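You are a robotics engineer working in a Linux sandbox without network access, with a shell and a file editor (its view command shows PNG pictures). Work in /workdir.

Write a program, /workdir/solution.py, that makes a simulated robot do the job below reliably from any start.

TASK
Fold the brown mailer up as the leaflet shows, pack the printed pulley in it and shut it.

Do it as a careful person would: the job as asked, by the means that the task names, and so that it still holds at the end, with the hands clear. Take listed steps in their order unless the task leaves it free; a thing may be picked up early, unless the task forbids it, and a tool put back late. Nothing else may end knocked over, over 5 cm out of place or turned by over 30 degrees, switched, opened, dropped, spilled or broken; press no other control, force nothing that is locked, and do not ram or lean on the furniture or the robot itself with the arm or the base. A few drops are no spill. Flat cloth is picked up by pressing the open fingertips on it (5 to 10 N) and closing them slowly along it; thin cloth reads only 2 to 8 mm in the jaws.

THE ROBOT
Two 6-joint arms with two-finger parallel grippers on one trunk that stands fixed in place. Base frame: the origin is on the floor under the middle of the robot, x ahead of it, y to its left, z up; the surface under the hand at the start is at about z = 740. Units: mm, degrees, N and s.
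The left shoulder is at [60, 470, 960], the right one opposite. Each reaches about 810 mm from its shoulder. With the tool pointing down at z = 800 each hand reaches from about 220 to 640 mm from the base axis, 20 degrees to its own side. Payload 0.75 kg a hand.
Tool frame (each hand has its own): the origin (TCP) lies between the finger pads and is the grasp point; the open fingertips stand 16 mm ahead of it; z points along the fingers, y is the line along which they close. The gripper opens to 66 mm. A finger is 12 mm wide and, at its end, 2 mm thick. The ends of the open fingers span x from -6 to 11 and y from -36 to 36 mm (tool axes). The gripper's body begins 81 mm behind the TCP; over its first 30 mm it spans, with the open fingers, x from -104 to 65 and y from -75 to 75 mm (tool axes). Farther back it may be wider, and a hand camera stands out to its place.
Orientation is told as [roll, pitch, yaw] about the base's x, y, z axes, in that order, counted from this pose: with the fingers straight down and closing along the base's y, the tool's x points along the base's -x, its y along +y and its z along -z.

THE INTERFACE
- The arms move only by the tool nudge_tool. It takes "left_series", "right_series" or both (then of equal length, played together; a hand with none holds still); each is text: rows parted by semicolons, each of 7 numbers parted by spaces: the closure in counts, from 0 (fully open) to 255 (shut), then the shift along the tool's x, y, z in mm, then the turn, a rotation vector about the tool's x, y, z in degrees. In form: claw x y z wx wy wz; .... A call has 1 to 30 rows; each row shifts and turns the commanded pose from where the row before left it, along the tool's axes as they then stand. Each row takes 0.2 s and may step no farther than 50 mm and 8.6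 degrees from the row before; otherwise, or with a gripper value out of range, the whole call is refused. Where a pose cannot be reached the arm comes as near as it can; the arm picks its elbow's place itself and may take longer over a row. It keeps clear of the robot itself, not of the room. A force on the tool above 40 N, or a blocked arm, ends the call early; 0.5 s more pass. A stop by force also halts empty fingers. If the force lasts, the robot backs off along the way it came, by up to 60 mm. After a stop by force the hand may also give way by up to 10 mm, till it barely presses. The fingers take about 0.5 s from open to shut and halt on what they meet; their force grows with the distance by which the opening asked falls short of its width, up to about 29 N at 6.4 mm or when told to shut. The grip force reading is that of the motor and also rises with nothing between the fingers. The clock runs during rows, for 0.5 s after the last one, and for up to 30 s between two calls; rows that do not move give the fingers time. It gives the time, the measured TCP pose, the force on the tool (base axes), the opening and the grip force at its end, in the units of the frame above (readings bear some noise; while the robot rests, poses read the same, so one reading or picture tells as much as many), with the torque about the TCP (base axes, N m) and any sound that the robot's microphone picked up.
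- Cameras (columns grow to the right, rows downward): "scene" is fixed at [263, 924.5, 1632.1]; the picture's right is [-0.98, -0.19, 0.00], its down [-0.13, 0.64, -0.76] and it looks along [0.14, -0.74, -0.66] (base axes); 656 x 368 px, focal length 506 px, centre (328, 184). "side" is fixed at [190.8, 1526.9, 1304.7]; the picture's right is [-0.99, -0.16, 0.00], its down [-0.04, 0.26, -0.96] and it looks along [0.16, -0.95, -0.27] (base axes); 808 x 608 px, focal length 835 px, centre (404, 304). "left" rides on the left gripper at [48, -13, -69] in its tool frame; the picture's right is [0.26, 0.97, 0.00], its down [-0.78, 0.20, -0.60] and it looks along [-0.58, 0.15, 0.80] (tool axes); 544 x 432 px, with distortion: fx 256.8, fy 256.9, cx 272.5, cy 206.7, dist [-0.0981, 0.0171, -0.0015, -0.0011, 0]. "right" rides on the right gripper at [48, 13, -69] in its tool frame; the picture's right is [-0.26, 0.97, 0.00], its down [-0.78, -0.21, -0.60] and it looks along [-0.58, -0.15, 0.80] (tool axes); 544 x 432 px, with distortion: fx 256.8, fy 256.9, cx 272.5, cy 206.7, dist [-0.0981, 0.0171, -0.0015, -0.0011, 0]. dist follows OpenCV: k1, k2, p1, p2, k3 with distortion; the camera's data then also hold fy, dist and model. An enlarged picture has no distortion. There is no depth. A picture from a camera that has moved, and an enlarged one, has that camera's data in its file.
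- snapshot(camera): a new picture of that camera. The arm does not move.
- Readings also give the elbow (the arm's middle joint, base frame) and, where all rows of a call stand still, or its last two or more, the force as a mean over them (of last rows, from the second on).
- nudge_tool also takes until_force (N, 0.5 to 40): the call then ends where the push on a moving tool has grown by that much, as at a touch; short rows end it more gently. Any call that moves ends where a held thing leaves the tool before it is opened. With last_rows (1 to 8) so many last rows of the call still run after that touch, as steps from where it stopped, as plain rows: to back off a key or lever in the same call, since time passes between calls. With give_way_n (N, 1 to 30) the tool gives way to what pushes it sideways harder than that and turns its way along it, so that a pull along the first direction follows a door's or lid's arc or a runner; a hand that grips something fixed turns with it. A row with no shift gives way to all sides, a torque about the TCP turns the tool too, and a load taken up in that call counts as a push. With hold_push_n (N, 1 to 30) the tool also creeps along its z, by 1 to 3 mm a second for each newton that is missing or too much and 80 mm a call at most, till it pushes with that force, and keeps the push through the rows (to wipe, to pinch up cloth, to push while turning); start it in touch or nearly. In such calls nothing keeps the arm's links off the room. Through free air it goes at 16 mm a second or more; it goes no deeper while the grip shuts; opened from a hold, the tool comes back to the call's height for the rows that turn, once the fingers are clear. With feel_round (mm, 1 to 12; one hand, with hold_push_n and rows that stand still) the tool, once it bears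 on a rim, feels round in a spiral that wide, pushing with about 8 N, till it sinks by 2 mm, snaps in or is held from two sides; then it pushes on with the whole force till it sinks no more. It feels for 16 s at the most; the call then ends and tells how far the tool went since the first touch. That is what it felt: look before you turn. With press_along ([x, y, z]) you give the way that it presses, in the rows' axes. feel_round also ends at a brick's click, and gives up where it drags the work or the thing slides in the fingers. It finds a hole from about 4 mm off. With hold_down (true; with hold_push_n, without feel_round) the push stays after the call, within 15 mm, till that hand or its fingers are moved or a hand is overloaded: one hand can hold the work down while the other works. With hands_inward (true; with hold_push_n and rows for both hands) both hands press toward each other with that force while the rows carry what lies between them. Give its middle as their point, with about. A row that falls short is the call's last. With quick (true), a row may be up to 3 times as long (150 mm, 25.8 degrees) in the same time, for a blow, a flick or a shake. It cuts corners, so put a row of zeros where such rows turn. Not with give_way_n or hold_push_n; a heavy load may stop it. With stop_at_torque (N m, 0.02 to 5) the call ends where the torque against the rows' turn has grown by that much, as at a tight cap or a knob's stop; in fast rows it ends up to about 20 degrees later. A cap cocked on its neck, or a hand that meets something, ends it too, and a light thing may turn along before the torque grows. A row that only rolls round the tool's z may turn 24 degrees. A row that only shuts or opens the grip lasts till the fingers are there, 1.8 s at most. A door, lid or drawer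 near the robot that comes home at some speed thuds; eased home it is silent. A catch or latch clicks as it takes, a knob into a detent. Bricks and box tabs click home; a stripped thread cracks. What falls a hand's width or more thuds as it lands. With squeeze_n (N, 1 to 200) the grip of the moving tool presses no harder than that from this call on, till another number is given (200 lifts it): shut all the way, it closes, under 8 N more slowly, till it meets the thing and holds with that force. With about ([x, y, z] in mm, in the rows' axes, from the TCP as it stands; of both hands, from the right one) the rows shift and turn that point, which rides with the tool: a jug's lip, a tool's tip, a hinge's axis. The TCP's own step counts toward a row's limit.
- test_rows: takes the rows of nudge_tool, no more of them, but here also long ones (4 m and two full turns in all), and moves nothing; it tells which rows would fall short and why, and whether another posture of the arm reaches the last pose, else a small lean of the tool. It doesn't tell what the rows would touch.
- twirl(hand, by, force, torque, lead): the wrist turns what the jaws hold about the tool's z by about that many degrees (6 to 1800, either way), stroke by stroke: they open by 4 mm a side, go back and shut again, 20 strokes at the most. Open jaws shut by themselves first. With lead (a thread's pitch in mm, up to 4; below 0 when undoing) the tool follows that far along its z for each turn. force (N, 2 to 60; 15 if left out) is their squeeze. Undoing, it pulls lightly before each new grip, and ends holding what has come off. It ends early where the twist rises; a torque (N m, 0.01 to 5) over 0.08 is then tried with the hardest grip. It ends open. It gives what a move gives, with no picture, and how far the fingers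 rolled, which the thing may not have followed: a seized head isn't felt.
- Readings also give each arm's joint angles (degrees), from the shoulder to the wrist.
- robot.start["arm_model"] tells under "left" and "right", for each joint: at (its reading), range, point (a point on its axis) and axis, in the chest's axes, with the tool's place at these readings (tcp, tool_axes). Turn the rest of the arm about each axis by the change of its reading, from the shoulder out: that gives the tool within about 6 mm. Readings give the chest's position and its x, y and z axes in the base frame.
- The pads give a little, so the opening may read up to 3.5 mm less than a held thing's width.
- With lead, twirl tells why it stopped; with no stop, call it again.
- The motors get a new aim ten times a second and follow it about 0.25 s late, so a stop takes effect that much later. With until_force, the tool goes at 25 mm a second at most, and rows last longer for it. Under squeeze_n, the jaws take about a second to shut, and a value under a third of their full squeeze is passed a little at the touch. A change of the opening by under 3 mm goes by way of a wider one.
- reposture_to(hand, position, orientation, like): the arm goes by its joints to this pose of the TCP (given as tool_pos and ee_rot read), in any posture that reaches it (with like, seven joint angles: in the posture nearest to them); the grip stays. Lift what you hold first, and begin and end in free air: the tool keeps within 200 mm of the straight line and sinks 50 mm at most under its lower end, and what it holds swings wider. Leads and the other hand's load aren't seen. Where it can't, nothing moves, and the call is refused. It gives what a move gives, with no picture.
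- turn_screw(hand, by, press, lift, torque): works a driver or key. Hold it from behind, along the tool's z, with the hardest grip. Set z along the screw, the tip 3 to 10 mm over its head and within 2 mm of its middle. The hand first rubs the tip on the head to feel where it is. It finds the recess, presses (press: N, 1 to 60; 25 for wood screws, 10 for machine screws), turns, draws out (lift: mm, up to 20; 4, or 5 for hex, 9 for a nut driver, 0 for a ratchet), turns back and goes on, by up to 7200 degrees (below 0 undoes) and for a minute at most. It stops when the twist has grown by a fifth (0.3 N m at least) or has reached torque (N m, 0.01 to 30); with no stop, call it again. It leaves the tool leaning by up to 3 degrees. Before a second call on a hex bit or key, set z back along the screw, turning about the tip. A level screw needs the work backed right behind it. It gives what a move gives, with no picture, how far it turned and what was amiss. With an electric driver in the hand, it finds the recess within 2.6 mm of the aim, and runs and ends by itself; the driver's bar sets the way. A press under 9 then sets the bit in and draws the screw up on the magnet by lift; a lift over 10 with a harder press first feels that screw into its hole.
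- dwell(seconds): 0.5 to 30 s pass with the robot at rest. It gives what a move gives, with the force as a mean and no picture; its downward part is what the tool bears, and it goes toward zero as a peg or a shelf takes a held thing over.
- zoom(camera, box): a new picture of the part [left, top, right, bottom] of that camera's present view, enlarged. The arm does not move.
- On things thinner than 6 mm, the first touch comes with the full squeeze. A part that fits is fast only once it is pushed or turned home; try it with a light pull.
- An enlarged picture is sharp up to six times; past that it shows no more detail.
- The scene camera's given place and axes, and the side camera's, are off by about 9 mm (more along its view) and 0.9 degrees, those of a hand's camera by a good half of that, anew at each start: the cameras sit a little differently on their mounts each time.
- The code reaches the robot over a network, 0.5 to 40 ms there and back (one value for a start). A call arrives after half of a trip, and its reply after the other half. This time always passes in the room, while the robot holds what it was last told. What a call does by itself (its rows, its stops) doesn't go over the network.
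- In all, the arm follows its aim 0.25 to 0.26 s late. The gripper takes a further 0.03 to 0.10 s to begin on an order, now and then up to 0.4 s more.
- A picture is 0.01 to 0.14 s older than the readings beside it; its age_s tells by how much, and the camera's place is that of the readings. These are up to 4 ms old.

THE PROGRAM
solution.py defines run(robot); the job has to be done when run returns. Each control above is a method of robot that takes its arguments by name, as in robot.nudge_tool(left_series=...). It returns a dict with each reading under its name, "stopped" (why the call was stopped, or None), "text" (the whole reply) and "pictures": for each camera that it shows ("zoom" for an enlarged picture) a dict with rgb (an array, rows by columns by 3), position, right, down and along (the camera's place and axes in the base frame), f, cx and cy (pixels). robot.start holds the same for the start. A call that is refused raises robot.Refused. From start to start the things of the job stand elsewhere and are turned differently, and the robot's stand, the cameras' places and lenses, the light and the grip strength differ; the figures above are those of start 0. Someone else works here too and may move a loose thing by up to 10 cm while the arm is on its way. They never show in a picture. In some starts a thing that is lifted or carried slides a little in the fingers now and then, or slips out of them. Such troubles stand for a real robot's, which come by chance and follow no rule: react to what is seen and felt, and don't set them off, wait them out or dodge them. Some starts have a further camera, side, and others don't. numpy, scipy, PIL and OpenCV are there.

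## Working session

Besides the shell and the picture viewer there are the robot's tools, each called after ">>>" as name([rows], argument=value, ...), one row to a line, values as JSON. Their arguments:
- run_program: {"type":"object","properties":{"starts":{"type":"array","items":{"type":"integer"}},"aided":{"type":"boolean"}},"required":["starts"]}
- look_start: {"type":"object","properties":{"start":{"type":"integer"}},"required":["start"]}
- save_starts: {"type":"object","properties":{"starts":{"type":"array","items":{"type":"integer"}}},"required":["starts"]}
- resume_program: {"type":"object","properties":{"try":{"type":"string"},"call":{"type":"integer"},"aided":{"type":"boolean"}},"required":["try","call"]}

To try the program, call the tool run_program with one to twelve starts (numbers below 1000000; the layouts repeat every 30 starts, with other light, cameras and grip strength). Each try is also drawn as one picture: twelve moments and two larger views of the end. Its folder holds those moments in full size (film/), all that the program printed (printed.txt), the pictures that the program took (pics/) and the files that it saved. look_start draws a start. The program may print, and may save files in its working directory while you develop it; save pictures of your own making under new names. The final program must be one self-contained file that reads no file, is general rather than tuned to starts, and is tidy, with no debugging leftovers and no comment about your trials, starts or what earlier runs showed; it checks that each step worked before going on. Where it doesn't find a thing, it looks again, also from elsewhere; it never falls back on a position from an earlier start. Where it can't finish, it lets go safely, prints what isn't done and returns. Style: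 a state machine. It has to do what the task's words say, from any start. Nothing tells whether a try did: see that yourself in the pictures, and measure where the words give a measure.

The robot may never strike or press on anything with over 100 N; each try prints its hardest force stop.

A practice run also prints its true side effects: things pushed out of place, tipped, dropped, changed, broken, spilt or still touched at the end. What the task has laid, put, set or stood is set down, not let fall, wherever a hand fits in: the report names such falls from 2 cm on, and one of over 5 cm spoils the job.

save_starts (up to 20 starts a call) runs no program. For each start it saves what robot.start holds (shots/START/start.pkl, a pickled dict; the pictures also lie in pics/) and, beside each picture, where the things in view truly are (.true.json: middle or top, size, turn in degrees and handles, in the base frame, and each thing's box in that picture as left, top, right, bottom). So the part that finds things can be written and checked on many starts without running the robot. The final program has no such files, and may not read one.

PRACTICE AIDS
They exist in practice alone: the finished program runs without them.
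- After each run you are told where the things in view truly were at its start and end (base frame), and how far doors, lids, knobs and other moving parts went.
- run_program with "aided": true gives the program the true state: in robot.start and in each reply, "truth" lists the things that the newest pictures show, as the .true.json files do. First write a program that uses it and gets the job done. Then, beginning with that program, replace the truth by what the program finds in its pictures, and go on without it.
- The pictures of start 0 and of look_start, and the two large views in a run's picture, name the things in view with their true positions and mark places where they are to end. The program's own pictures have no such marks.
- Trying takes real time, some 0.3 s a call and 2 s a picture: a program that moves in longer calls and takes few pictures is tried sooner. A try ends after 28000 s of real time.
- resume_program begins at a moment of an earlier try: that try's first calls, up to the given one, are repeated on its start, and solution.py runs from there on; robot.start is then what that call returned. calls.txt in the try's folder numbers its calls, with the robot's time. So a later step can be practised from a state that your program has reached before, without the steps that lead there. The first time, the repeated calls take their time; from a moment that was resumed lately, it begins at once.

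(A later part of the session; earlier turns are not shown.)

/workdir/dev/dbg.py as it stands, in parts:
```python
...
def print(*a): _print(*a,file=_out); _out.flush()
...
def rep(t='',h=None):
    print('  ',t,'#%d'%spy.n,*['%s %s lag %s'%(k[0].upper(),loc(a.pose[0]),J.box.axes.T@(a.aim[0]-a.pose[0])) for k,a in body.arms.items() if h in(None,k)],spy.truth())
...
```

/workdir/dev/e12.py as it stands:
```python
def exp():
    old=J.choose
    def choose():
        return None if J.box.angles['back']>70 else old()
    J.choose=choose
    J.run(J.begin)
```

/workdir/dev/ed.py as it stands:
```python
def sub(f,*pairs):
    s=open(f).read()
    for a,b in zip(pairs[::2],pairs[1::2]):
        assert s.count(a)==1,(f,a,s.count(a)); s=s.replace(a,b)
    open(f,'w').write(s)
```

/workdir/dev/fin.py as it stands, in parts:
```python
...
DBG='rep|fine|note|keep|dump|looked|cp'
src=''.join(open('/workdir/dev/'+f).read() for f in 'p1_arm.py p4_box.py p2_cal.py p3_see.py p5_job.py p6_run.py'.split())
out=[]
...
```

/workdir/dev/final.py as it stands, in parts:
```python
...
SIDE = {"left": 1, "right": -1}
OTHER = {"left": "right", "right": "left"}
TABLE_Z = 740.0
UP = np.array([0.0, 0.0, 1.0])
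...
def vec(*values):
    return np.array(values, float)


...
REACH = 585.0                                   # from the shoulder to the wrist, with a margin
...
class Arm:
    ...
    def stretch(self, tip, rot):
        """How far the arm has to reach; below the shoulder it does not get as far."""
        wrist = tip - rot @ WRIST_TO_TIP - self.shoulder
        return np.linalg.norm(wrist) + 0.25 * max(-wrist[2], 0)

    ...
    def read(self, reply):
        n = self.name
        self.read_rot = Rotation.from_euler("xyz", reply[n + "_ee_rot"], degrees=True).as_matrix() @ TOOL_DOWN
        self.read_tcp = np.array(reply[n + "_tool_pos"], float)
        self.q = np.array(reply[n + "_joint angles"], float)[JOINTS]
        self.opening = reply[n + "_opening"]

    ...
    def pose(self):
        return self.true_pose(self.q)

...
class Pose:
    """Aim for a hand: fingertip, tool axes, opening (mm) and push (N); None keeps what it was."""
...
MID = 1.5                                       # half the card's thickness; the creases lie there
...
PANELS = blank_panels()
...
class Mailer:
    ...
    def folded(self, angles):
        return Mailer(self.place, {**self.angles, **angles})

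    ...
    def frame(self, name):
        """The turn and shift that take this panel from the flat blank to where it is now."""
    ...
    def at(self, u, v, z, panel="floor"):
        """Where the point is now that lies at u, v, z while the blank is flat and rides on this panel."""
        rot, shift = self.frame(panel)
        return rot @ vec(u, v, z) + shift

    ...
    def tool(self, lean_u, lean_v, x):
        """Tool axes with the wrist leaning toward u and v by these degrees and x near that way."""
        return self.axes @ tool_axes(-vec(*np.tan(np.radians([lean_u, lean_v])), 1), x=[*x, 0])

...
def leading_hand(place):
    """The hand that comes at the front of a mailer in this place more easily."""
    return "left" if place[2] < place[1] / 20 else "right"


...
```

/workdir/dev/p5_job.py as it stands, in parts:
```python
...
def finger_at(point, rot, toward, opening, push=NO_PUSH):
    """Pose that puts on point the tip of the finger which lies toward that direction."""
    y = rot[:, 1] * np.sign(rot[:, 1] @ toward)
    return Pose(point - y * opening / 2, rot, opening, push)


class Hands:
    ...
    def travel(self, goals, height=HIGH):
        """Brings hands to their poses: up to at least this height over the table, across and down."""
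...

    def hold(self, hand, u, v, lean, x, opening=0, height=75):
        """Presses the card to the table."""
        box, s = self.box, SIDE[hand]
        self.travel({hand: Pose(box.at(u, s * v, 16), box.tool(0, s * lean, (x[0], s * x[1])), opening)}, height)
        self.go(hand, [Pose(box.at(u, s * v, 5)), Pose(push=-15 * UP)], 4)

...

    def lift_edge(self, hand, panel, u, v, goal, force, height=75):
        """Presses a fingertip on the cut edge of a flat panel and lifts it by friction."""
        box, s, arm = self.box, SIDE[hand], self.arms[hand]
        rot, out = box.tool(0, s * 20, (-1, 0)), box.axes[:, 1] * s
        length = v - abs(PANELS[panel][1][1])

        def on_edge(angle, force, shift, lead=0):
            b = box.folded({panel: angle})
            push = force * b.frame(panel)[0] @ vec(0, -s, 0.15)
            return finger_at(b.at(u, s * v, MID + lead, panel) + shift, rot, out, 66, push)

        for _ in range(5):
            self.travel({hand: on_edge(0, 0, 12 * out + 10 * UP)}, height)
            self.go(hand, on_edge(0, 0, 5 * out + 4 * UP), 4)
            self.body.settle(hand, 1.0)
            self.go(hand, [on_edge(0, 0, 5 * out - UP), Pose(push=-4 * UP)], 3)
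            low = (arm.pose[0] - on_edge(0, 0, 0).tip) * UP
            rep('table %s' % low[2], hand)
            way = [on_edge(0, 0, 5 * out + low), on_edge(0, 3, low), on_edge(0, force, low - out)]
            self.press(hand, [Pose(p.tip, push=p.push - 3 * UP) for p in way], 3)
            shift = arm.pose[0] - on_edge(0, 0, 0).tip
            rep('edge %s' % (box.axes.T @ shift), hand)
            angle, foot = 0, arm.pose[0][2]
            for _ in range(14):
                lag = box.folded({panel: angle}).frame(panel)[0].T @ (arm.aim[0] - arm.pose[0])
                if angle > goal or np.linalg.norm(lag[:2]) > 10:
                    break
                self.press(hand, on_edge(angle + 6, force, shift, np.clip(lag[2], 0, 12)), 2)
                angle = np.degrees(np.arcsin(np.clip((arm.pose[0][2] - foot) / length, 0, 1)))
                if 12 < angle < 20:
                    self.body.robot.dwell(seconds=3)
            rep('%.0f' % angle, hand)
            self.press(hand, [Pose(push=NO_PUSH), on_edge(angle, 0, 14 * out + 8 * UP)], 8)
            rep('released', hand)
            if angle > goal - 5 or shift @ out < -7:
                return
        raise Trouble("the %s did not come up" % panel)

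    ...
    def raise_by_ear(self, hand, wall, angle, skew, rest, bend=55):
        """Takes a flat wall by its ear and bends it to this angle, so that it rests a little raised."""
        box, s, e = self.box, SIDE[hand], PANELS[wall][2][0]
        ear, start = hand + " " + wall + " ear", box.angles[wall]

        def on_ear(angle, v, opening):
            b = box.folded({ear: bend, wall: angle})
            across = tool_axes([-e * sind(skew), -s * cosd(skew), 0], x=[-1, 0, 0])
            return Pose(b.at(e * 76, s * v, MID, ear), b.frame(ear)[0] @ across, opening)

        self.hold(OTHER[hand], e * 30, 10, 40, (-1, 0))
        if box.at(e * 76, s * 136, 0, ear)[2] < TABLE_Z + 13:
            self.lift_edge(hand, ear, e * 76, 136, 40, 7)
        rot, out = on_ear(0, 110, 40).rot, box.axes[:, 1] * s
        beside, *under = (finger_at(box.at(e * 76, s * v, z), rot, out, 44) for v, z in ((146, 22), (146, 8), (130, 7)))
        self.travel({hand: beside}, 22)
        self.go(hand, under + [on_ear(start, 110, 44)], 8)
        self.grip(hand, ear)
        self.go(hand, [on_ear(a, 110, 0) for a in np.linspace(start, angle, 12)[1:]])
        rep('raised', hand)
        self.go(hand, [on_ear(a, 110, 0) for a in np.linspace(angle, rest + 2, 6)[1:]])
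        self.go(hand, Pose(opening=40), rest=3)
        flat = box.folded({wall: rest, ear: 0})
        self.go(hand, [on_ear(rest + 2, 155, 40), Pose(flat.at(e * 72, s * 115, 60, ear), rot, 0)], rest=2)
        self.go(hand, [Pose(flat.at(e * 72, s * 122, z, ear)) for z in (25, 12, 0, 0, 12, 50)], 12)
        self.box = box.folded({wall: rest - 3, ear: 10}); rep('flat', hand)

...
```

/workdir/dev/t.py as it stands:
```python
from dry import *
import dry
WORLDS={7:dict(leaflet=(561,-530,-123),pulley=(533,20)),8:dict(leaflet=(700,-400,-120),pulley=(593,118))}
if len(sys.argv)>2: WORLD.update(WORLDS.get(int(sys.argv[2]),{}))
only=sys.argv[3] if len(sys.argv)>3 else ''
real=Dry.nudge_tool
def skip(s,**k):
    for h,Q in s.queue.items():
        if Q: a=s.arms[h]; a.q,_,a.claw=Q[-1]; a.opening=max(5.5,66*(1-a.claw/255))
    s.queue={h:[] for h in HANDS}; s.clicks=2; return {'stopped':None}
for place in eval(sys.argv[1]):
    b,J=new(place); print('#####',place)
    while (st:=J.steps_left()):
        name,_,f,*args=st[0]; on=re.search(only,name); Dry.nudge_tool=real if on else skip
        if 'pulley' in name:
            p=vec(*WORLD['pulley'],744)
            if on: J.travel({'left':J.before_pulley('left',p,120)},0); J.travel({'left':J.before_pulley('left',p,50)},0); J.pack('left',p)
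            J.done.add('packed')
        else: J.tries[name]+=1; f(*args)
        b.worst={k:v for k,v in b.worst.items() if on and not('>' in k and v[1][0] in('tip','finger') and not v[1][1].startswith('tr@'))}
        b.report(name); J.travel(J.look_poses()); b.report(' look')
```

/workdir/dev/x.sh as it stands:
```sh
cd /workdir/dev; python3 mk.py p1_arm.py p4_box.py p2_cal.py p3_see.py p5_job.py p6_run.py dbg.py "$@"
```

```bash
cd /workdir; d=$(ls -dt runs/*/ | head -1); echo $d; cat $d/out.txt
```

```text
runs/083_start187/
   hold #62 L [-78 10 4] lag [2.2 0.5 1.2] R [-53 -167 231] lag [0.4 1.7 1.1] box 350,-174,-2 t0 
   table 0.3937657473879881 #66 R [-75 -110 13] lag [-0.5 -0.4 -1.4] 
   edge [-3 1.6 0.4] #67 R [-79 -103 13] lag [3 -0.6 0.0] 
   22 #70 R [-85 -89 32] lag [6 -12 -2.8] box 349,-174,-3 t0 
   released #71 R [-76 -115 40] lag [0.3 -0.6 -0.7] 
   table 0.3894369614686184 #76 R [-77 -112 13] lag [0.6 2.2 -1.4] 
   edge [-3 2.1 0.6] #77 R [-79 -103 13] lag [3 -1.1 -0.2] 
   23 #79 R [-87 -91 33] lag [7 -10 -6] box 349,-175,-3 t0 
   released #80 R [-76 -116 42] lag [0.5 0.9 -0.9] 
   table 0.591215281050836 #87 R [-75 -113 13] lag [-0.8 2.5 -1.6] 
   edge [-4 2.0 0.5] #88 R [-80 -103 13] lag [4 -1.0 0.1] 
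   14 #91 R [-89 -93 26] lag [9 -9 -1.5] box 348,-175,-3 t0 
   released #92 R [-78 -118 33] lag [1.5 0.9 -0.1] 
   table 0.03751090107584787 #96 R [-75 -111 13] lag [-1.2 0.7 -1.0] 
   edge [0.8 -1.7 0.4] #97 R [-75 -107 13] lag [-0.8 2.7 -0.4] 
   16 #100 R [-83 -95 27] lag [8 -11 -2.4] 
   released #101 R [-77 -118 36] lag [1.4 1.0 -1.0] 
   table 0.6891625667560675 #107 R [-77 -111 13] lag [0.5 1.4 -1.7] 
anchored left None
anchored right None
STOP stopped in row 4 (right hand): the force on the tool passed 
stopped in row 4 (right hand): the force on the tool passed its limit at 40 N (the readings are from after the stop); the commanded pose is now the measured one
30 29 [30 76 3] [-2.2 1.4 -14] | [29 77 4] [-3 1.2 -15] | [26 78 3] [-4 1.2 -15] | [25 79 2.9] [-6 1.6 -16] box 349,-174,-3 t0 
40 39 [30 47 4] [-1.6 0.4 -15] | [29 48 4] [-3.0 0.6 -15] | [28 48 4] [-4 1.0 -16] | [25 48 4] [-5 1.3 -16] box 350,-175,-3 t0 
45 45 [27 33 4] [-0.7 -1.2 -16] | [27 34 3] [-2.3 -0.5 -16] | [25 34 4] [-3 -0.5 -16] | [24 33 4] [-5 0.4 -16] box 350,-174,-3 t0 
49 51 [25 20 5] [-0.8 -0.4 -16] | [23 21 4] [-1.9 -0.5 -16] | [-2.1 10 4] [-1.8 1.5 -16] | [-2.4 10 3] [-4 2.7 -16] 
52 53 [29 20 9] [-1.3 0.1 -17] | [27 19 10] [-2.6 0.4 -17] | [25 20 9] [-4 0.7 -17] | [21 19 8] [-5 0.9 -17] box 350,-174,-2 t0 
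```

```bash
cd /workdir/dev; python3 op6.py 083 right front 65-70 76-79 87-90 96-99; for r in 074_start127 058_start97; do grep -m1 -A4 "table" ../runs/$r/out.txt; done
```

```text
65 nu [-76.8 -140.8 5.2] rot [0.0 0.1 0.1] F [-1 -3  2] ear 0.0 [350.0, -174.0] -92.0 H [-79  10   3]
66 nu [-75.3 -140.5 1.8] rot [0.2 -0.0 0.3] F [-6 -9 22] ear 0.0 [350.0, -174.0] -92.0 H [-78   9   4]
67 nu [-78.5 -134.4 2.0] rot [-0.1 0.2 0.9] F [ -3 -12   7] ear -0.0 [350.0, -174.0] -92.0 H [-79   9   3]
68 nu [-80.0 -133.6 7.7] rot [0.1 0.1 0.4] F [  5 -10  -2] ear 6.5 [350.0, -174.0] -93.0 H [-78   9   3]
69 nu [-82.5 -132.7 12.3] rot [-0.1 0.4 0.6] F [  1 -12  -2] ear 11.2 [349.0, -174.0] -93.0 H [-80   9   3]
70 nu [-84.3 -120.0 20.5] rot [0.6 0.5 1.9] F [-1 -2 -3] ear 0.0 [349.0, -174.0] -93.0 H [-79   9   3]
76 nu [-76.8 -142.8 1.9] rot [0.2 -0.1 -0.5] F [-2 -1 13] ear 0.0 [349.0, -174.0] -93.0 H [-79   9   4]
77 nu [-79.1 -133.9 2.2] rot [-0.1 0.2 0.4] F [ -1 -11   3] ear -0.0 [349.0, -174.0] -93.0 H [-79   9   3]
78 nu [-81.1 -133.2 10.6] rot [0.2 -0.0 0.1] F [ 7 -9 -1] ear 9.8 [349.0, -174.0] -93.0 H [-80   9   4]
79 nu [-85.9 -121.5 21.6] rot [0.8 0.3 1.5] F [ 0  0 -3] ear 0.0 [349.0, -175.0] -93.0 H [-79   8   4]
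87 nu [-75.1 -143.3 2.1] rot [0.1 -0.4 -0.0] F [-3 -4 21] ear 0.0 [349.0, -175.0] -93.0 H [-79   9   4]
88 nu [-79.1 -134.0 2.1] rot [-0.2 0.4 1.1] F [-1 -9  2] ear 0.1 [349.0, -175.0] -93.0 H [-80   8   4]
89 nu [-80.1 -133.9 7.8] rot [-0.1 -0.1 0.3] F [ 6 -9 -3] ear 6.8 [348.0, -175.0] -93.0 H [-80   8   4]
90 nu [-88.1 -123.7 14.3] rot [0.5 0.5 2.2] F [-1 -1 -4] ear 0.3 [348.0, -175.0] -93.0 H [-80   8   4]
96 nu [-74.9 -141.3 1.6] rot [0.2 -0.2 -0.3] F [-5 -2 18] ear 0.3 [348.0, -175.0] -93.0 H [-81   9   3]
97 nu [-75.3 -137.7 2.0] rot [-0.1 -0.2 -0.2] F [ -3 -11   7] ear 0.3 [348.0, -175.0] -93.0 H [-80   9   3]
98 nu [-78.5 -134.3 8.1] rot [0.3 0.3 0.8] F [ 4 -5 -4] ear 7.3 [348.0, -175.0] -93.0 H [-81   8   4]
99 nu [-82.1 -125.4 15.5] rot [0.7 0.5 2.0] F [ 0 -1 -2] ear 0.3 [348.0, -175.0] -93.0 H [-80   8   4]
   table 0.5717965722690224 #66 R [-74 -110 13] lag [-1.5 -0.4 -1.6] box 366,-168,-6 t0 
   edge [-4 2.1 0.3] #67 R [-80 -103 13] lag [4 -1.1 0.3] 
   45 #74 R [-87 -82 49] lag [6 -7 -0.6] box 364,-169,-7 t0 rfe=2
   released #75 R [-76 -104 56] lag [-0.4 -0.6 0.2] 
   grip 0 #78 R [-76 -96 24] lag [0.2 -3 -2.4] 
   table -0.1779230351435217 #69 R [-76 -112 13] lag [0.4 1.8 -0.8] box 364,-168,-5 t0 
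   edge [-3 2.5 0.2] #70 R [-79 -102 13] lag [3 -1.5 -0.4] box 364,-168,-6 t0 
   16 #73 R [-87 -91 27] lag [8 -10 -3] box 363,-170,-7 t0 
   released #74 R [-76 -117 35] lag [0.4 -0.1 -0.1] box 362,-170,-7 t0 
   table 0.005601561146136191 #77 R [-77 -110 13] lag [0.6 -0.4 -1.0] box 362,-169,-7 t0 
```

```bash
cd /workdir/dev; cat > op9.py <<'E'
import glob,re,os,sys,numpy as np,collections
G=collections.defaultdict(list)
for d in sorted(glob.glob('/workdir/runs/'+sys.argv[1])):
    if not os.path.exists(d+'/out.txt'): continue
    for e,h,p,a,p2 in re.findall(r'   edge \[(.*?)\] #\d+ (\w) \[(.*?)\].*\n   (\d+) #\d+ \w \[(.*?)\]',open(d+'/out.txt').read()):
        e,p,p2=(np.array(x.split(),float) for x in (e,p,p2))
        G[h,'front' if p[0]<0 else 'back',int(a)>35].append((e[0],e[1],p2[0]-p[0],int(a)))
for k,v in sorted(G.items()): v=np.array(v); print(k,len(v),v.mean(0).round(1),v.std(0).round(1))
E
python3 op9.py '0[5-8]*'
```

```text
('L', 'back', False) 27 [ -5.8  -7.8 -15.1  16.4] [ 6.2  9.8 11.  10.8]
('L', 'back', True) 44 [-1.2 -1.2  0.3 50.9] [1.2 1.  0.8 6.8]
('L', 'front', False) 34 [-4.1 -4.5 -9.  17.2] [ 3.5  5.3  5.6 11.1]
('L', 'front', True) 43 [-1.4 -0.4 -1.6 46.4] [1.5 1.  0.9 4.1]
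('R', 'back', False) 12 [ -3.6   5.4 -12.   13.1] [4.5 8.  6.6 8. ]
('R', 'back', True) 4 [ 0.2  1.8  0.2 43.5] [1.2 0.7 0.4 1.1]
('R', 'front', False) 22 [-3.   2.3 -7.8 14.7] [2.5 4.3 2.8 6.4]
('R', 'front', True) 10 [-1.1  0.5 -4.6 43.7] [2.2 2.2 1.7 2.1]
```

```bash
cd /workdir/dev; cat > op10.py <<'E'
import glob,re,os,sys,numpy as np
for d in sorted(sum((glob.glob('/workdir/runs/'+a+'*') for a in sys.argv[1:]),[])):
    if not os.path.exists(d+'/out.txt'): continue
    o=[]
    for e,n,h,p,a in re.findall(r'   edge \[(.*?)\] #(\d+) (\w) \[(.*?)\].*\n   (\d+) #',open(d+'/out.txt').read()):
        e,p=(np.array(x.split(),float) for x in (e,p)); o.append('%s%s#%s(%.0f,%.0f)%s'%(h,'f' if p[0]<0 else 'b',n,e[0],e[1]*(1 if h=='R' else -1),a))
    print(os.path.basename(d),' '.join(o))
E
python3 op10.py 060 074 080
```

```text
060_start1020 
060_start123433 Lf#55(-0,1)41 Lb#104(-2,2)41
060_start302 Lf#56(-2,-0)41 Lb#102(-3,2)58
060_start4240 Rf#70(-1,-0)26 Rf#82(-2,3)20 Rf#93(-9,14)0 Rb#133(1,-0)23 Rb#147(-1,-0)13 Rb#156(-17,28)0
060_start50011 Lf#59(0,-1)46 Lb#109(-2,2)47
060_start60018 Lf#69(-3,1)49 Lb#119(-0,0)50
060_start734409 Lf#57(-1,-0)48 Lb#107(-2,0)30 Lb#120(-0,1)20 Lb#130(-15,21)0
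060_start777019 Lf#57(-0,0)29 Lf#70(-1,0)28 Lf#80(-8,12)0 Lb#119(-2,2)26 Lb#133(-1,2)26 Lb#145(-16,23)0
060_start888881 Lf#66(-2,-0)49 Lb#115(-2,1)64
060_start9014 Lf#55(-0,-1)48 Lb#103(-3,2)50
074_start1020 Lf#70(-2,2)28 Lf#81(-2,2)21 Lf#93(-5,2)27 Lf#105(-4,4)19 Lf#117(-13,15)0 Lb#156(-1,1)24 Lb#167(-1,1)14 Lb#180(-1,1)30 Lb#194(-2,4)14 Lb#207(-15,23)0
074_start121 Lf#69(-2,0)29 Lf#81(-4,1)22 Lf#92(-9,12)0 Lb#134(-5,2)29 Lb#150(-5,3)12 Lb#160(-14,24)0
074_start124 Lf#78(-2,0)45 Lb#128(-1,0)45
074_start127 Rf#67(-4,2)45 Rf#106(1,1)44 Rb#153(-3,2)13 Rb#162(-3,3)14 Rb#173(-2,2)19 Rb#185(-2,2)19 Rb#196(1,3)45
074_start134 Lf#59(1,-1)42 Lb#107(-1,-1)58
074_start135 Lf#57(-4,1)24 Lf#65(-3,0)47 Lb#115(-2,0)47
074_start138 Lf#59(-0,2)26 Lf#71(-1,3)24 Lf#85(-2,4)29 Lf#98(-3,6)14 Lf#110(-11,15)0 Lb#151(-1,1)25 Lb#166(-2,3)17 Lb#177(-17,27)0
074_start98 Lf#78(-5,3)26 Lf#89(-6,3)8 Lf#99(-0,-2)9 Lf#109(-6,4)11 Lf#119(-8,13)0 Lb#164(-2,1)71
080_start150 Lf#70(-6,3)52 Lb#120(-5,3)19 Lb#133(-4,4)24 Lb#147(-1,4)58
080_start151 Lf#56(-2,-0)47 Lb#103(-1,2)52
080_start152 Lf#57(2,-1)52 Lb#105(-0,0)49
080_start153 Lf#56(-2,1)21 Lf#65(-1,2)42 Lb#112(-1,2)28 Lb#126(-5,6)18 Lb#137(-18,25)0
080_start156 Lf#67(-3,-0)45 Lb#116(-0,-0)48
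080_start159 Lf#55(-2,-1)52 Lb#105(-1,2)40
080_start160 Lf#59(0,-0)58 Lb#108(-3,0)51
080_start161 Lf#66(-4,1)46 Lb#114(0,-0)50
080_start162 Lf#56(0,0)43 Lb#107(1,1)45
080_start163 Lf#56(-0,0)46 Lb#104(-3,3)59
```

```bash
cd /workdir/dev; cat multi.py; for r in 074_start1020 074_start98 074_start138 074_start121; do grep -m1 -B1 "STEP raise" ../runs/$r/out.txt | head -1; done
python3 - <<'E'
from ed import sub
sub('p5_job.py',"""            rep('edge %s' % (box.axes.T @ shift), hand)
""","""            rep('edge %s' % (box.axes.T @ shift), hand)
            shift -= box.axes[:, 0] * (shift @ box.axes[:, 0])
""")
E
cat > e13.py <<'E'
def exp():
    h=leading_hand(J.places[0])
    for e,w in ((-1,'front'),(1,'back')):
        J.hold(OTHER[h],e*76,10 if h=='left' or e<0 else 50,40,(-1,0)); rep('hold')
        try: J.lift_edge(h,'%s %s ear'%(h,w),e*76,136,40,10)
        except Trouble as t: print(t)
E
python3 multi.py e13.py 082_start187:60
```

```text
# builds a solution that picks its checkpoint by the clock of robot.start
import sys,base64,pickle,subprocess
subprocess.run(['sh','/workdir/dev/x.sh',sys.argv[1]])
def state_key(r): return tuple(np.ravel([[p['position'],100*np.array(p['along'])] for p in r['pictures'].values()])[:6].tolist())
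import numpy as np
D={}
for a in sys.argv[2:]:
    run,n=a.split(':'); d='/workdir/runs/'+run; b=open(f'{d}/cp_{n}.pkl','rb').read(); S=pickle.loads(b)
    r=[e[3] for e in pickle.load(open(d+'/log.pkl','rb')) if e[0]==S['n']]
    D[state_key(r[0])]=base64.b64encode(b); print(run,S['n'])
open('/workdir/solution.py','a').write('\nSTATES=%r\n'%D)
LOOK #60 1.00 (365 -17 -6)  | err [0.0 0.0 -0.3] 
LOOK #71 1.00 (363 -39 -8)  | err [0.0 0.0 -0.4] 
LOOK #49 1.00 (365 -31 -7)  | err [0.0 0.0 0.8] 
LOOK #60 0.99 (368 -17 -3)  | err [0.0 0.0 0.8] 
082_start187 60
```

>>> resume_program(try="082_start187", call=60, aided=true)

```text
start 187: the program ran to its end; ended at 128 s after 25 calls; force stops 0; side effects: po box back is still touched; picture: runs/084_start187/film.png
truly, at the start (base frame, mm): brown mailer middle [300.0, -136.0, 741.0], turned -117.0 degrees; printed pulley middle [533.0, 20.0, 756.0], turned 121.0 degrees; brown mailer inside top [304.0, -137.0, 743.0], turned -117.0 degrees; mailer leaflet middle [561.0, -530.0, 873.0], turned -123.0 degrees; brown mailer right lid wing middle [400.0, -294.0, 741.0], turned to 0.0 degrees (shut 90.0, open 0.0); brown mailer tuck flap middle [510.0, -241.0, 741.0], turned to -0.0 degrees (shut 90.0, open 0.0); brown mailer right back ear middle [322.0, -268.0, 741.0], turned to 0.0 degrees (shut 90.0, open 0.0); brown mailer lid middle [443.0, -207.0, 741.0], turned to -0.0 degrees (shut 90.0, open 0.0); brown mailer back wall middle [372.0, -172.0, 741.0], turned to -0.0 degrees (shut 90.0, open 0.0); brown mailer right wall top middle [235.0, -265.0, 741.0], turned to 0.0 degrees (shut 90.0, open 0.0); brown mailer right inner wall middle [222.0, -291.0, 741.0], turned to 0.0 degrees (shut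 90.0, open 0.0); brown mailer right outer wall middle [249.0, -238.0, 741.0], turned to -0.0 degrees (shut 90.0, open 0.0); brown mailer left lid wing middle [487.0, -122.0, 741.0], turned to 0.0 degrees (shut 90.0, open 0.0); brown mailer left back ear middle [420.0, -74.0, 741.0], turned to 0.0 degrees (shut 90.0, open 0.0); brown mailer right front ear middle [181.0, -197.0, 741.0], turned to -0.0 degrees (shut 90.0, open 0.0)
truly, at the end (base frame, mm): brown mailer middle [345.0, -153.0, 742.0], turned -94.0 degrees; printed pulley middle [536.0, 40.0, 756.0], turned 118.0 degrees; brown mailer inside top [349.0, -153.0, 743.0], turned -94.0 degrees; brown mailer back wall middle [426.0, -157.0, 741.0], turned to 0.2 degrees (shut 90.0, open 0.0); brown mailer right back ear middle [418.0, -266.0, 742.0], turned to 0.0 degrees (shut 90.0, open 0.0); brown mailer left back ear middle [431.0, -49.0, 742.0], turned to 0.3 degrees (shut 90.0, open 0.0); brown mailer right lid wing middle [500.0, -258.0, 742.0], turned to 0.2 degrees (shut 90.0, open 0.0); brown mailer lid middle [504.0, -162.0, 742.0], turned to 0.0 degrees (shut 90.0, open 0.0); brown mailer right wall top middle [336.0, -297.0, 742.0], turned to -0.0 degrees (shut 90.0, open 0.0); brown mailer right outer wall middle [338.0, -267.0, 742.0], turned to 0.1 degrees (shut 90.0, open 0.0); brown mailer right inner wall middle [335.0, -326.0, 742.0], turned to -0.0 degrees (shut 90.0, open 0.0); brown mailer left lid wing middle [511.0, -66.0, 742.0], turned to 1.4 degrees (shut 90.0, open 0.0); brown mailer left outer wall middle [352.0, -38.0, 742.0], turned to 0.4 degrees (shut 90.0, open 0.0); brown mailer left wall top middle [354.0, -8.0, 742.0], turned to -0.0 degrees (shut 90.0, open 0.0);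 brown mailer left inner wall middle [356.0, 21.0, 742.0], turned to -0.0 degrees (shut 90.0, open 0.0); brown mailer front wall middle [265.0, -148.0, 742.0], turned to 0.1 degrees (shut 90.0, open 0.0)
truly, parts that move: brown mailer right lid wing turns from 90 (shut) to 0 (open) degrees: 0 at the start, 0 to 0.2 on the way, 0.2 at the end; brown mailer tuck flap turns from 90 (shut) to 0 (open) degrees: -0 at the start, -0 to -0 on the way, -0 at the end; brown mailer right back ear turns from 90 (shut) to 0 (open) degrees: 0 at the start, 0 to 0.1 on the way, 0 at the end; brown mailer lid turns from 90 (shut) to 0 (open) degrees: -0 at the start, -0 to 0.1 on the way, 0 at the end; brown mailer back wall turns from 90 (shut) to 0 (open) degrees: -0 at the start, -0.1 to 0.2 on the way, 0.2 at the end; brown mailer right wall top turns from 90 (shut) to 0 (open) degrees: 0 at the start, 0 to 0 on the way, -0 at the end; brown mailer right inner wall turns from 90 (shut) to 0 (open) degrees: 0 at the start, 0 to 0 on the way, -0 at the end; brown mailer right outer wall turns from 90 (shut) to 0 (open) degrees: -0 at the start, -0 to 0.1 on the way, 0.1 at the end
```

```bash
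cd /workdir; d=$(ls -dt runs/*/ | head -1); echo $d; cat $d/out.txt; cd dev; python3 op6.py 084 right front 66-76
```

```text
runs/084_start187/
   hold #62 L [-76 10 4] lag [0.1 0.2 1.2] R [-53 -167 231] lag [0.4 1.7 1.1] box 350,-174,-2 t0 
   table 0.7082864969300999 #65 R [-76 -111 13] lag [0.2 0.6 -1.7] 
   edge [-4 1.9 0.6] #66 R [-80 -103 13] lag [4 -0.9 0.1] 
   40 #74 R [-84 -88 46] lag [8 -3 -0.2] box 348,-171,-3 t0 rfe=42
   released #75 R [-76 -107 54] lag [0.4 0.4 0.2] rfe=16
   hold #77 L [74 51 5] lag [1.5 -0.6 0.3] R [-77 -107 54] lag [1.3 0.6 -0.0] box 350,-172,-3 t0 
   table -0.9931644972194817 #81 R [76 -110 12] lag [-0.4 -0.4 -0.0] box 349,-172,-3 t0 
   edge [-7 19 -0.1] #82 R [69 -86 13] lag [7 -18 -0.9] box 345,-153,-3 t0 
   0 #82 R [69 -86 13] lag [7 -18 -0.9] 
   released #83 R [77 -118 20] lag [-1.3 -0.9 0.8] box 345,-153,-4 t0 
66 nu [-79.9 -134.1 2.1] rot [0.0 0.3 0.8] F [ -2 -15   6] ear -0.0 [350.0, -174.0] -92.0 H [-77   9   4]
67 nu [-84.0 -131.0 7.6] rot [0.1 1.0 1.1] F [  1 -12  -2] ear 6.4 [349.0, -172.0] -93.0 H [-78   8   4]
68 nu [-84.3 -129.9 11.6] rot [0.3 1.0 1.2] F [ -1 -12  -3] ear 11.3 [348.0, -172.0] -93.0 H [-79   8   4]
69 nu [-84.5 -128.6 17.2] rot [0.2 1.1 1.2] F [ -1 -12  -2] ear 17.8 [348.0, -172.0] -93.0 H [-79   8   4]
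70 dw [-84.2 -128.1 17.9] rot [0.1 1.1 1.3] F [ -1 -13   1] ear 18.8 [348.0, -172.0] -93.0 H [-79   7   4]
71 nu [-83.5 -126.9 21.9] rot [0.2 1.0 1.3] F [ -3 -11  -1] ear 23.3 [348.0, -172.0] -93.0 H [-79   8   4]
72 nu [-83.0 -124.6 26.6] rot [0.2 0.9 1.4] F [ -1 -11   1] ear 28.8 [348.0, -172.0] -93.0 H [-79   8   3]
73 nu [-83.4 -122.0 30.7] rot [0.1 0.5 1.1] F [ -2 -12   2] ear 34.5 [348.0, -171.0] -93.0 H [-79   8   4]
74 nu [-83.8 -118.6 35.0] rot [0.3 0.4 1.3] F [-2 -9  3] ear 41.6 [348.0, -171.0] -93.0 H [-79   8   3]
75 nu [-76.3 -138.2 42.4] rot [0.1 -0.1 0.2] F [ 3  2 -3] ear 15.9 [348.0, -171.0] -93.0 H [-79   8   4]
76 nu [-77.1 -138.4 42.5] rot [0.1 -0.0 0.2] F [ 3  2 -3] ear 15.9 [350.0, -172.0] -93.0 H [77 49 20]
```

```bash
cd /workdir/dev; grep -n "lift_edge\|self.hold(" p5_job.py p6_run.py; python3 - <<'E'
from ed import sub
sub('p5_job.py','''    def hold(self, hand, u, v, lean, x, opening=0, height=75):
        """Presses the card to the table."""
        box, s = self.box, SIDE[hand]
        self.travel({hand: Pose(box.at(u, s * v, 16), box.tool(0, s * lean, (x[0], s * x[1])), opening)}, height)
''','''    def hold(self, hand, u, v, lean, x, opening=0):
        """Presses the card to the table, near enough for the hand to bear on its fingertips alone."""
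        box, s = self.box, SIDE[hand]
        while v < 78 and self.arms[hand].stretch(box.at(u, s * v, 5), box.tool(0, s * 42, (-1, 0))) > REACH:
            v += 2
        self.travel({hand: Pose(box.at(u, s * v, 16), box.tool(0, s * lean, (x[0], s * x[1])), opening)}, 75)
''',
'''    def lift_edge(self, hand, panel, u, v, goal, force, height=75):
        """Presses a fingertip on the cut edge of a flat panel and lifts it by friction."""
        box, s, arm = self.box, SIDE[hand], self.arms[hand]
        rot, out = box.tool(0, s * 20, (-1, 0)), box.axes[:, 1] * s
        length = v - abs(PANELS[panel][1][1])

        def on_edge(angle, force, shift, lead=0):
            b = box.folded({panel: angle})
            push = force * b.frame(panel)[0] @ vec(0, -s, 0.15)
            return finger_at(b.at(u, s * v, MID + lead, panel) + shift, rot, out, 66, push)

        for _ in range(5):
            self.travel({hand: on_edge(0, 0, 12 * out + 10 * UP)}, height)
''','''    def lift_ear(self, hand, ear, u, goal=40, force=10):
        """Presses a fingertip on the cut edge of a flat ear and lifts it by friction."""
        box, s, arm = self.box, SIDE[hand], self.arms[hand]
        rot, out = box.tool(0, s * 20, (-1, 0)), box.axes[:, 1] * s

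        def on_edge(angle, force, shift, lead=0):
            b = box.folded({ear: angle})
            push = force * b.frame(ear)[0] @ vec(0, -s, 0.12)
            return finger_at(b.at(u, s * 136, MID + lead, ear) + shift, rot, out, 66, push)

        self.hold(OTHER[hand], u, 10, 40, (-1, 0))
        for _ in range(4):
            self.travel({hand: on_edge(0, 0, 12 * out + 10 * UP)}, 75)
''',
'''            shift = arm.pose[0] - on_edge(0, 0, 0).tip
            rep('edge %s' % (box.axes.T @ shift), hand)
            shift -= box.axes[:, 0] * (shift @ box.axes[:, 0])
''','''            rep('edge %s' % (box.axes.T @ (arm.pose[0] - on_edge(0, 0, 0).tip)), hand)
            shift = box.axes @ ((arm.pose[0] - on_edge(0, 0, 0).tip) @ box.axes * vec(0, 1, 1))
''',
'''                lag = box.folded({panel: angle}).frame(panel)[0].T @ (arm.aim[0] - arm.pose[0])
                if angle > goal or np.linalg.norm(lag[:2]) > 10:''','''                lag = box.folded({ear: angle}).frame(ear)[0].T @ (arm.aim[0] - arm.pose[0])
                if angle > goal or np.linalg.norm(lag[:2]) > 14:''',
"- foot) / length, 0, 1)","- foot) / 51, 0, 1)",
'''did not come up" % panel)''','''did not come up" % ear)''',
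'''        self.hold(OTHER[hand], e * 30, 10, 40, (-1, 0))
        if box.at(e * 76, s * 136, 0, ear)[2] < TABLE_Z + 13:
            self.lift_edge(hand, ear, e * 76, 136, 40, 7)
''','''        if box.at(e * 76, s * 136, 0, ear)[2] < TABLE_Z + 13:
            self.lift_ear(hand, ear, e * 76)
        self.hold(OTHER[hand], e * 30, 10, 40, (-1, 0))
''')
E
python3 t.py "[(352,-175,-1),(365,-168,-5)]" 7 'front wall|back wall'; python3 t.py "[(364,-20,-5),(348,-20,-5),(380,0,-10)]" 0 'front wall|back wall';  python3 t.py "[(364,-70,-9)]" 8 'front wall|back wall'; sh x.sh e12.py
```

```text
p5_job.py:63:        self.hold(hand, 0, 155, 45, (0, 1), 60)
p5_job.py:130:    def lift_edge(self, hand, panel, u, v, goal, force, height=75):
p5_job.py:186:        self.hold(OTHER[hand], e * 30, 10, 40, (-1, 0))
p5_job.py:188:            self.lift_edge(hand, ear, e * 76, 136, 40, 7)
p5_job.py:209:        self.hold(OTHER[hand], 28, 20, 42, (-1, 0))
p5_job.py:247:        self.hold(OTHER[hand], -24, 50, 15, (1, 0))
##### (352, -175, -1)
raise the front wall | stand 7 r cam raise_by_ear:193
fold the front wall | stand 12 r rail tr@fold_front:220
fold the back wall | leanl -9 [61]; leaflet -5 r mount raise_by_ear:201
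##### (365, -168, -5)
raise the front wall | stand 7 r cam raise_by_ear:193
fold the back wall | leanl -9 [61]; leaflet -8 r mount raise_by_ear:201
##### (364, -20, -5)
##### (348, -20, -5)
raise the front wall | speed -30 l raise_by_ear:195
fold the back wall | stand 11 r rail fold_back:259
##### (380, 0, -10)
fold the back wall | leanl -9 [193]
##### (364, -70, -9)
fold the back wall | leanl -15 [193]
```

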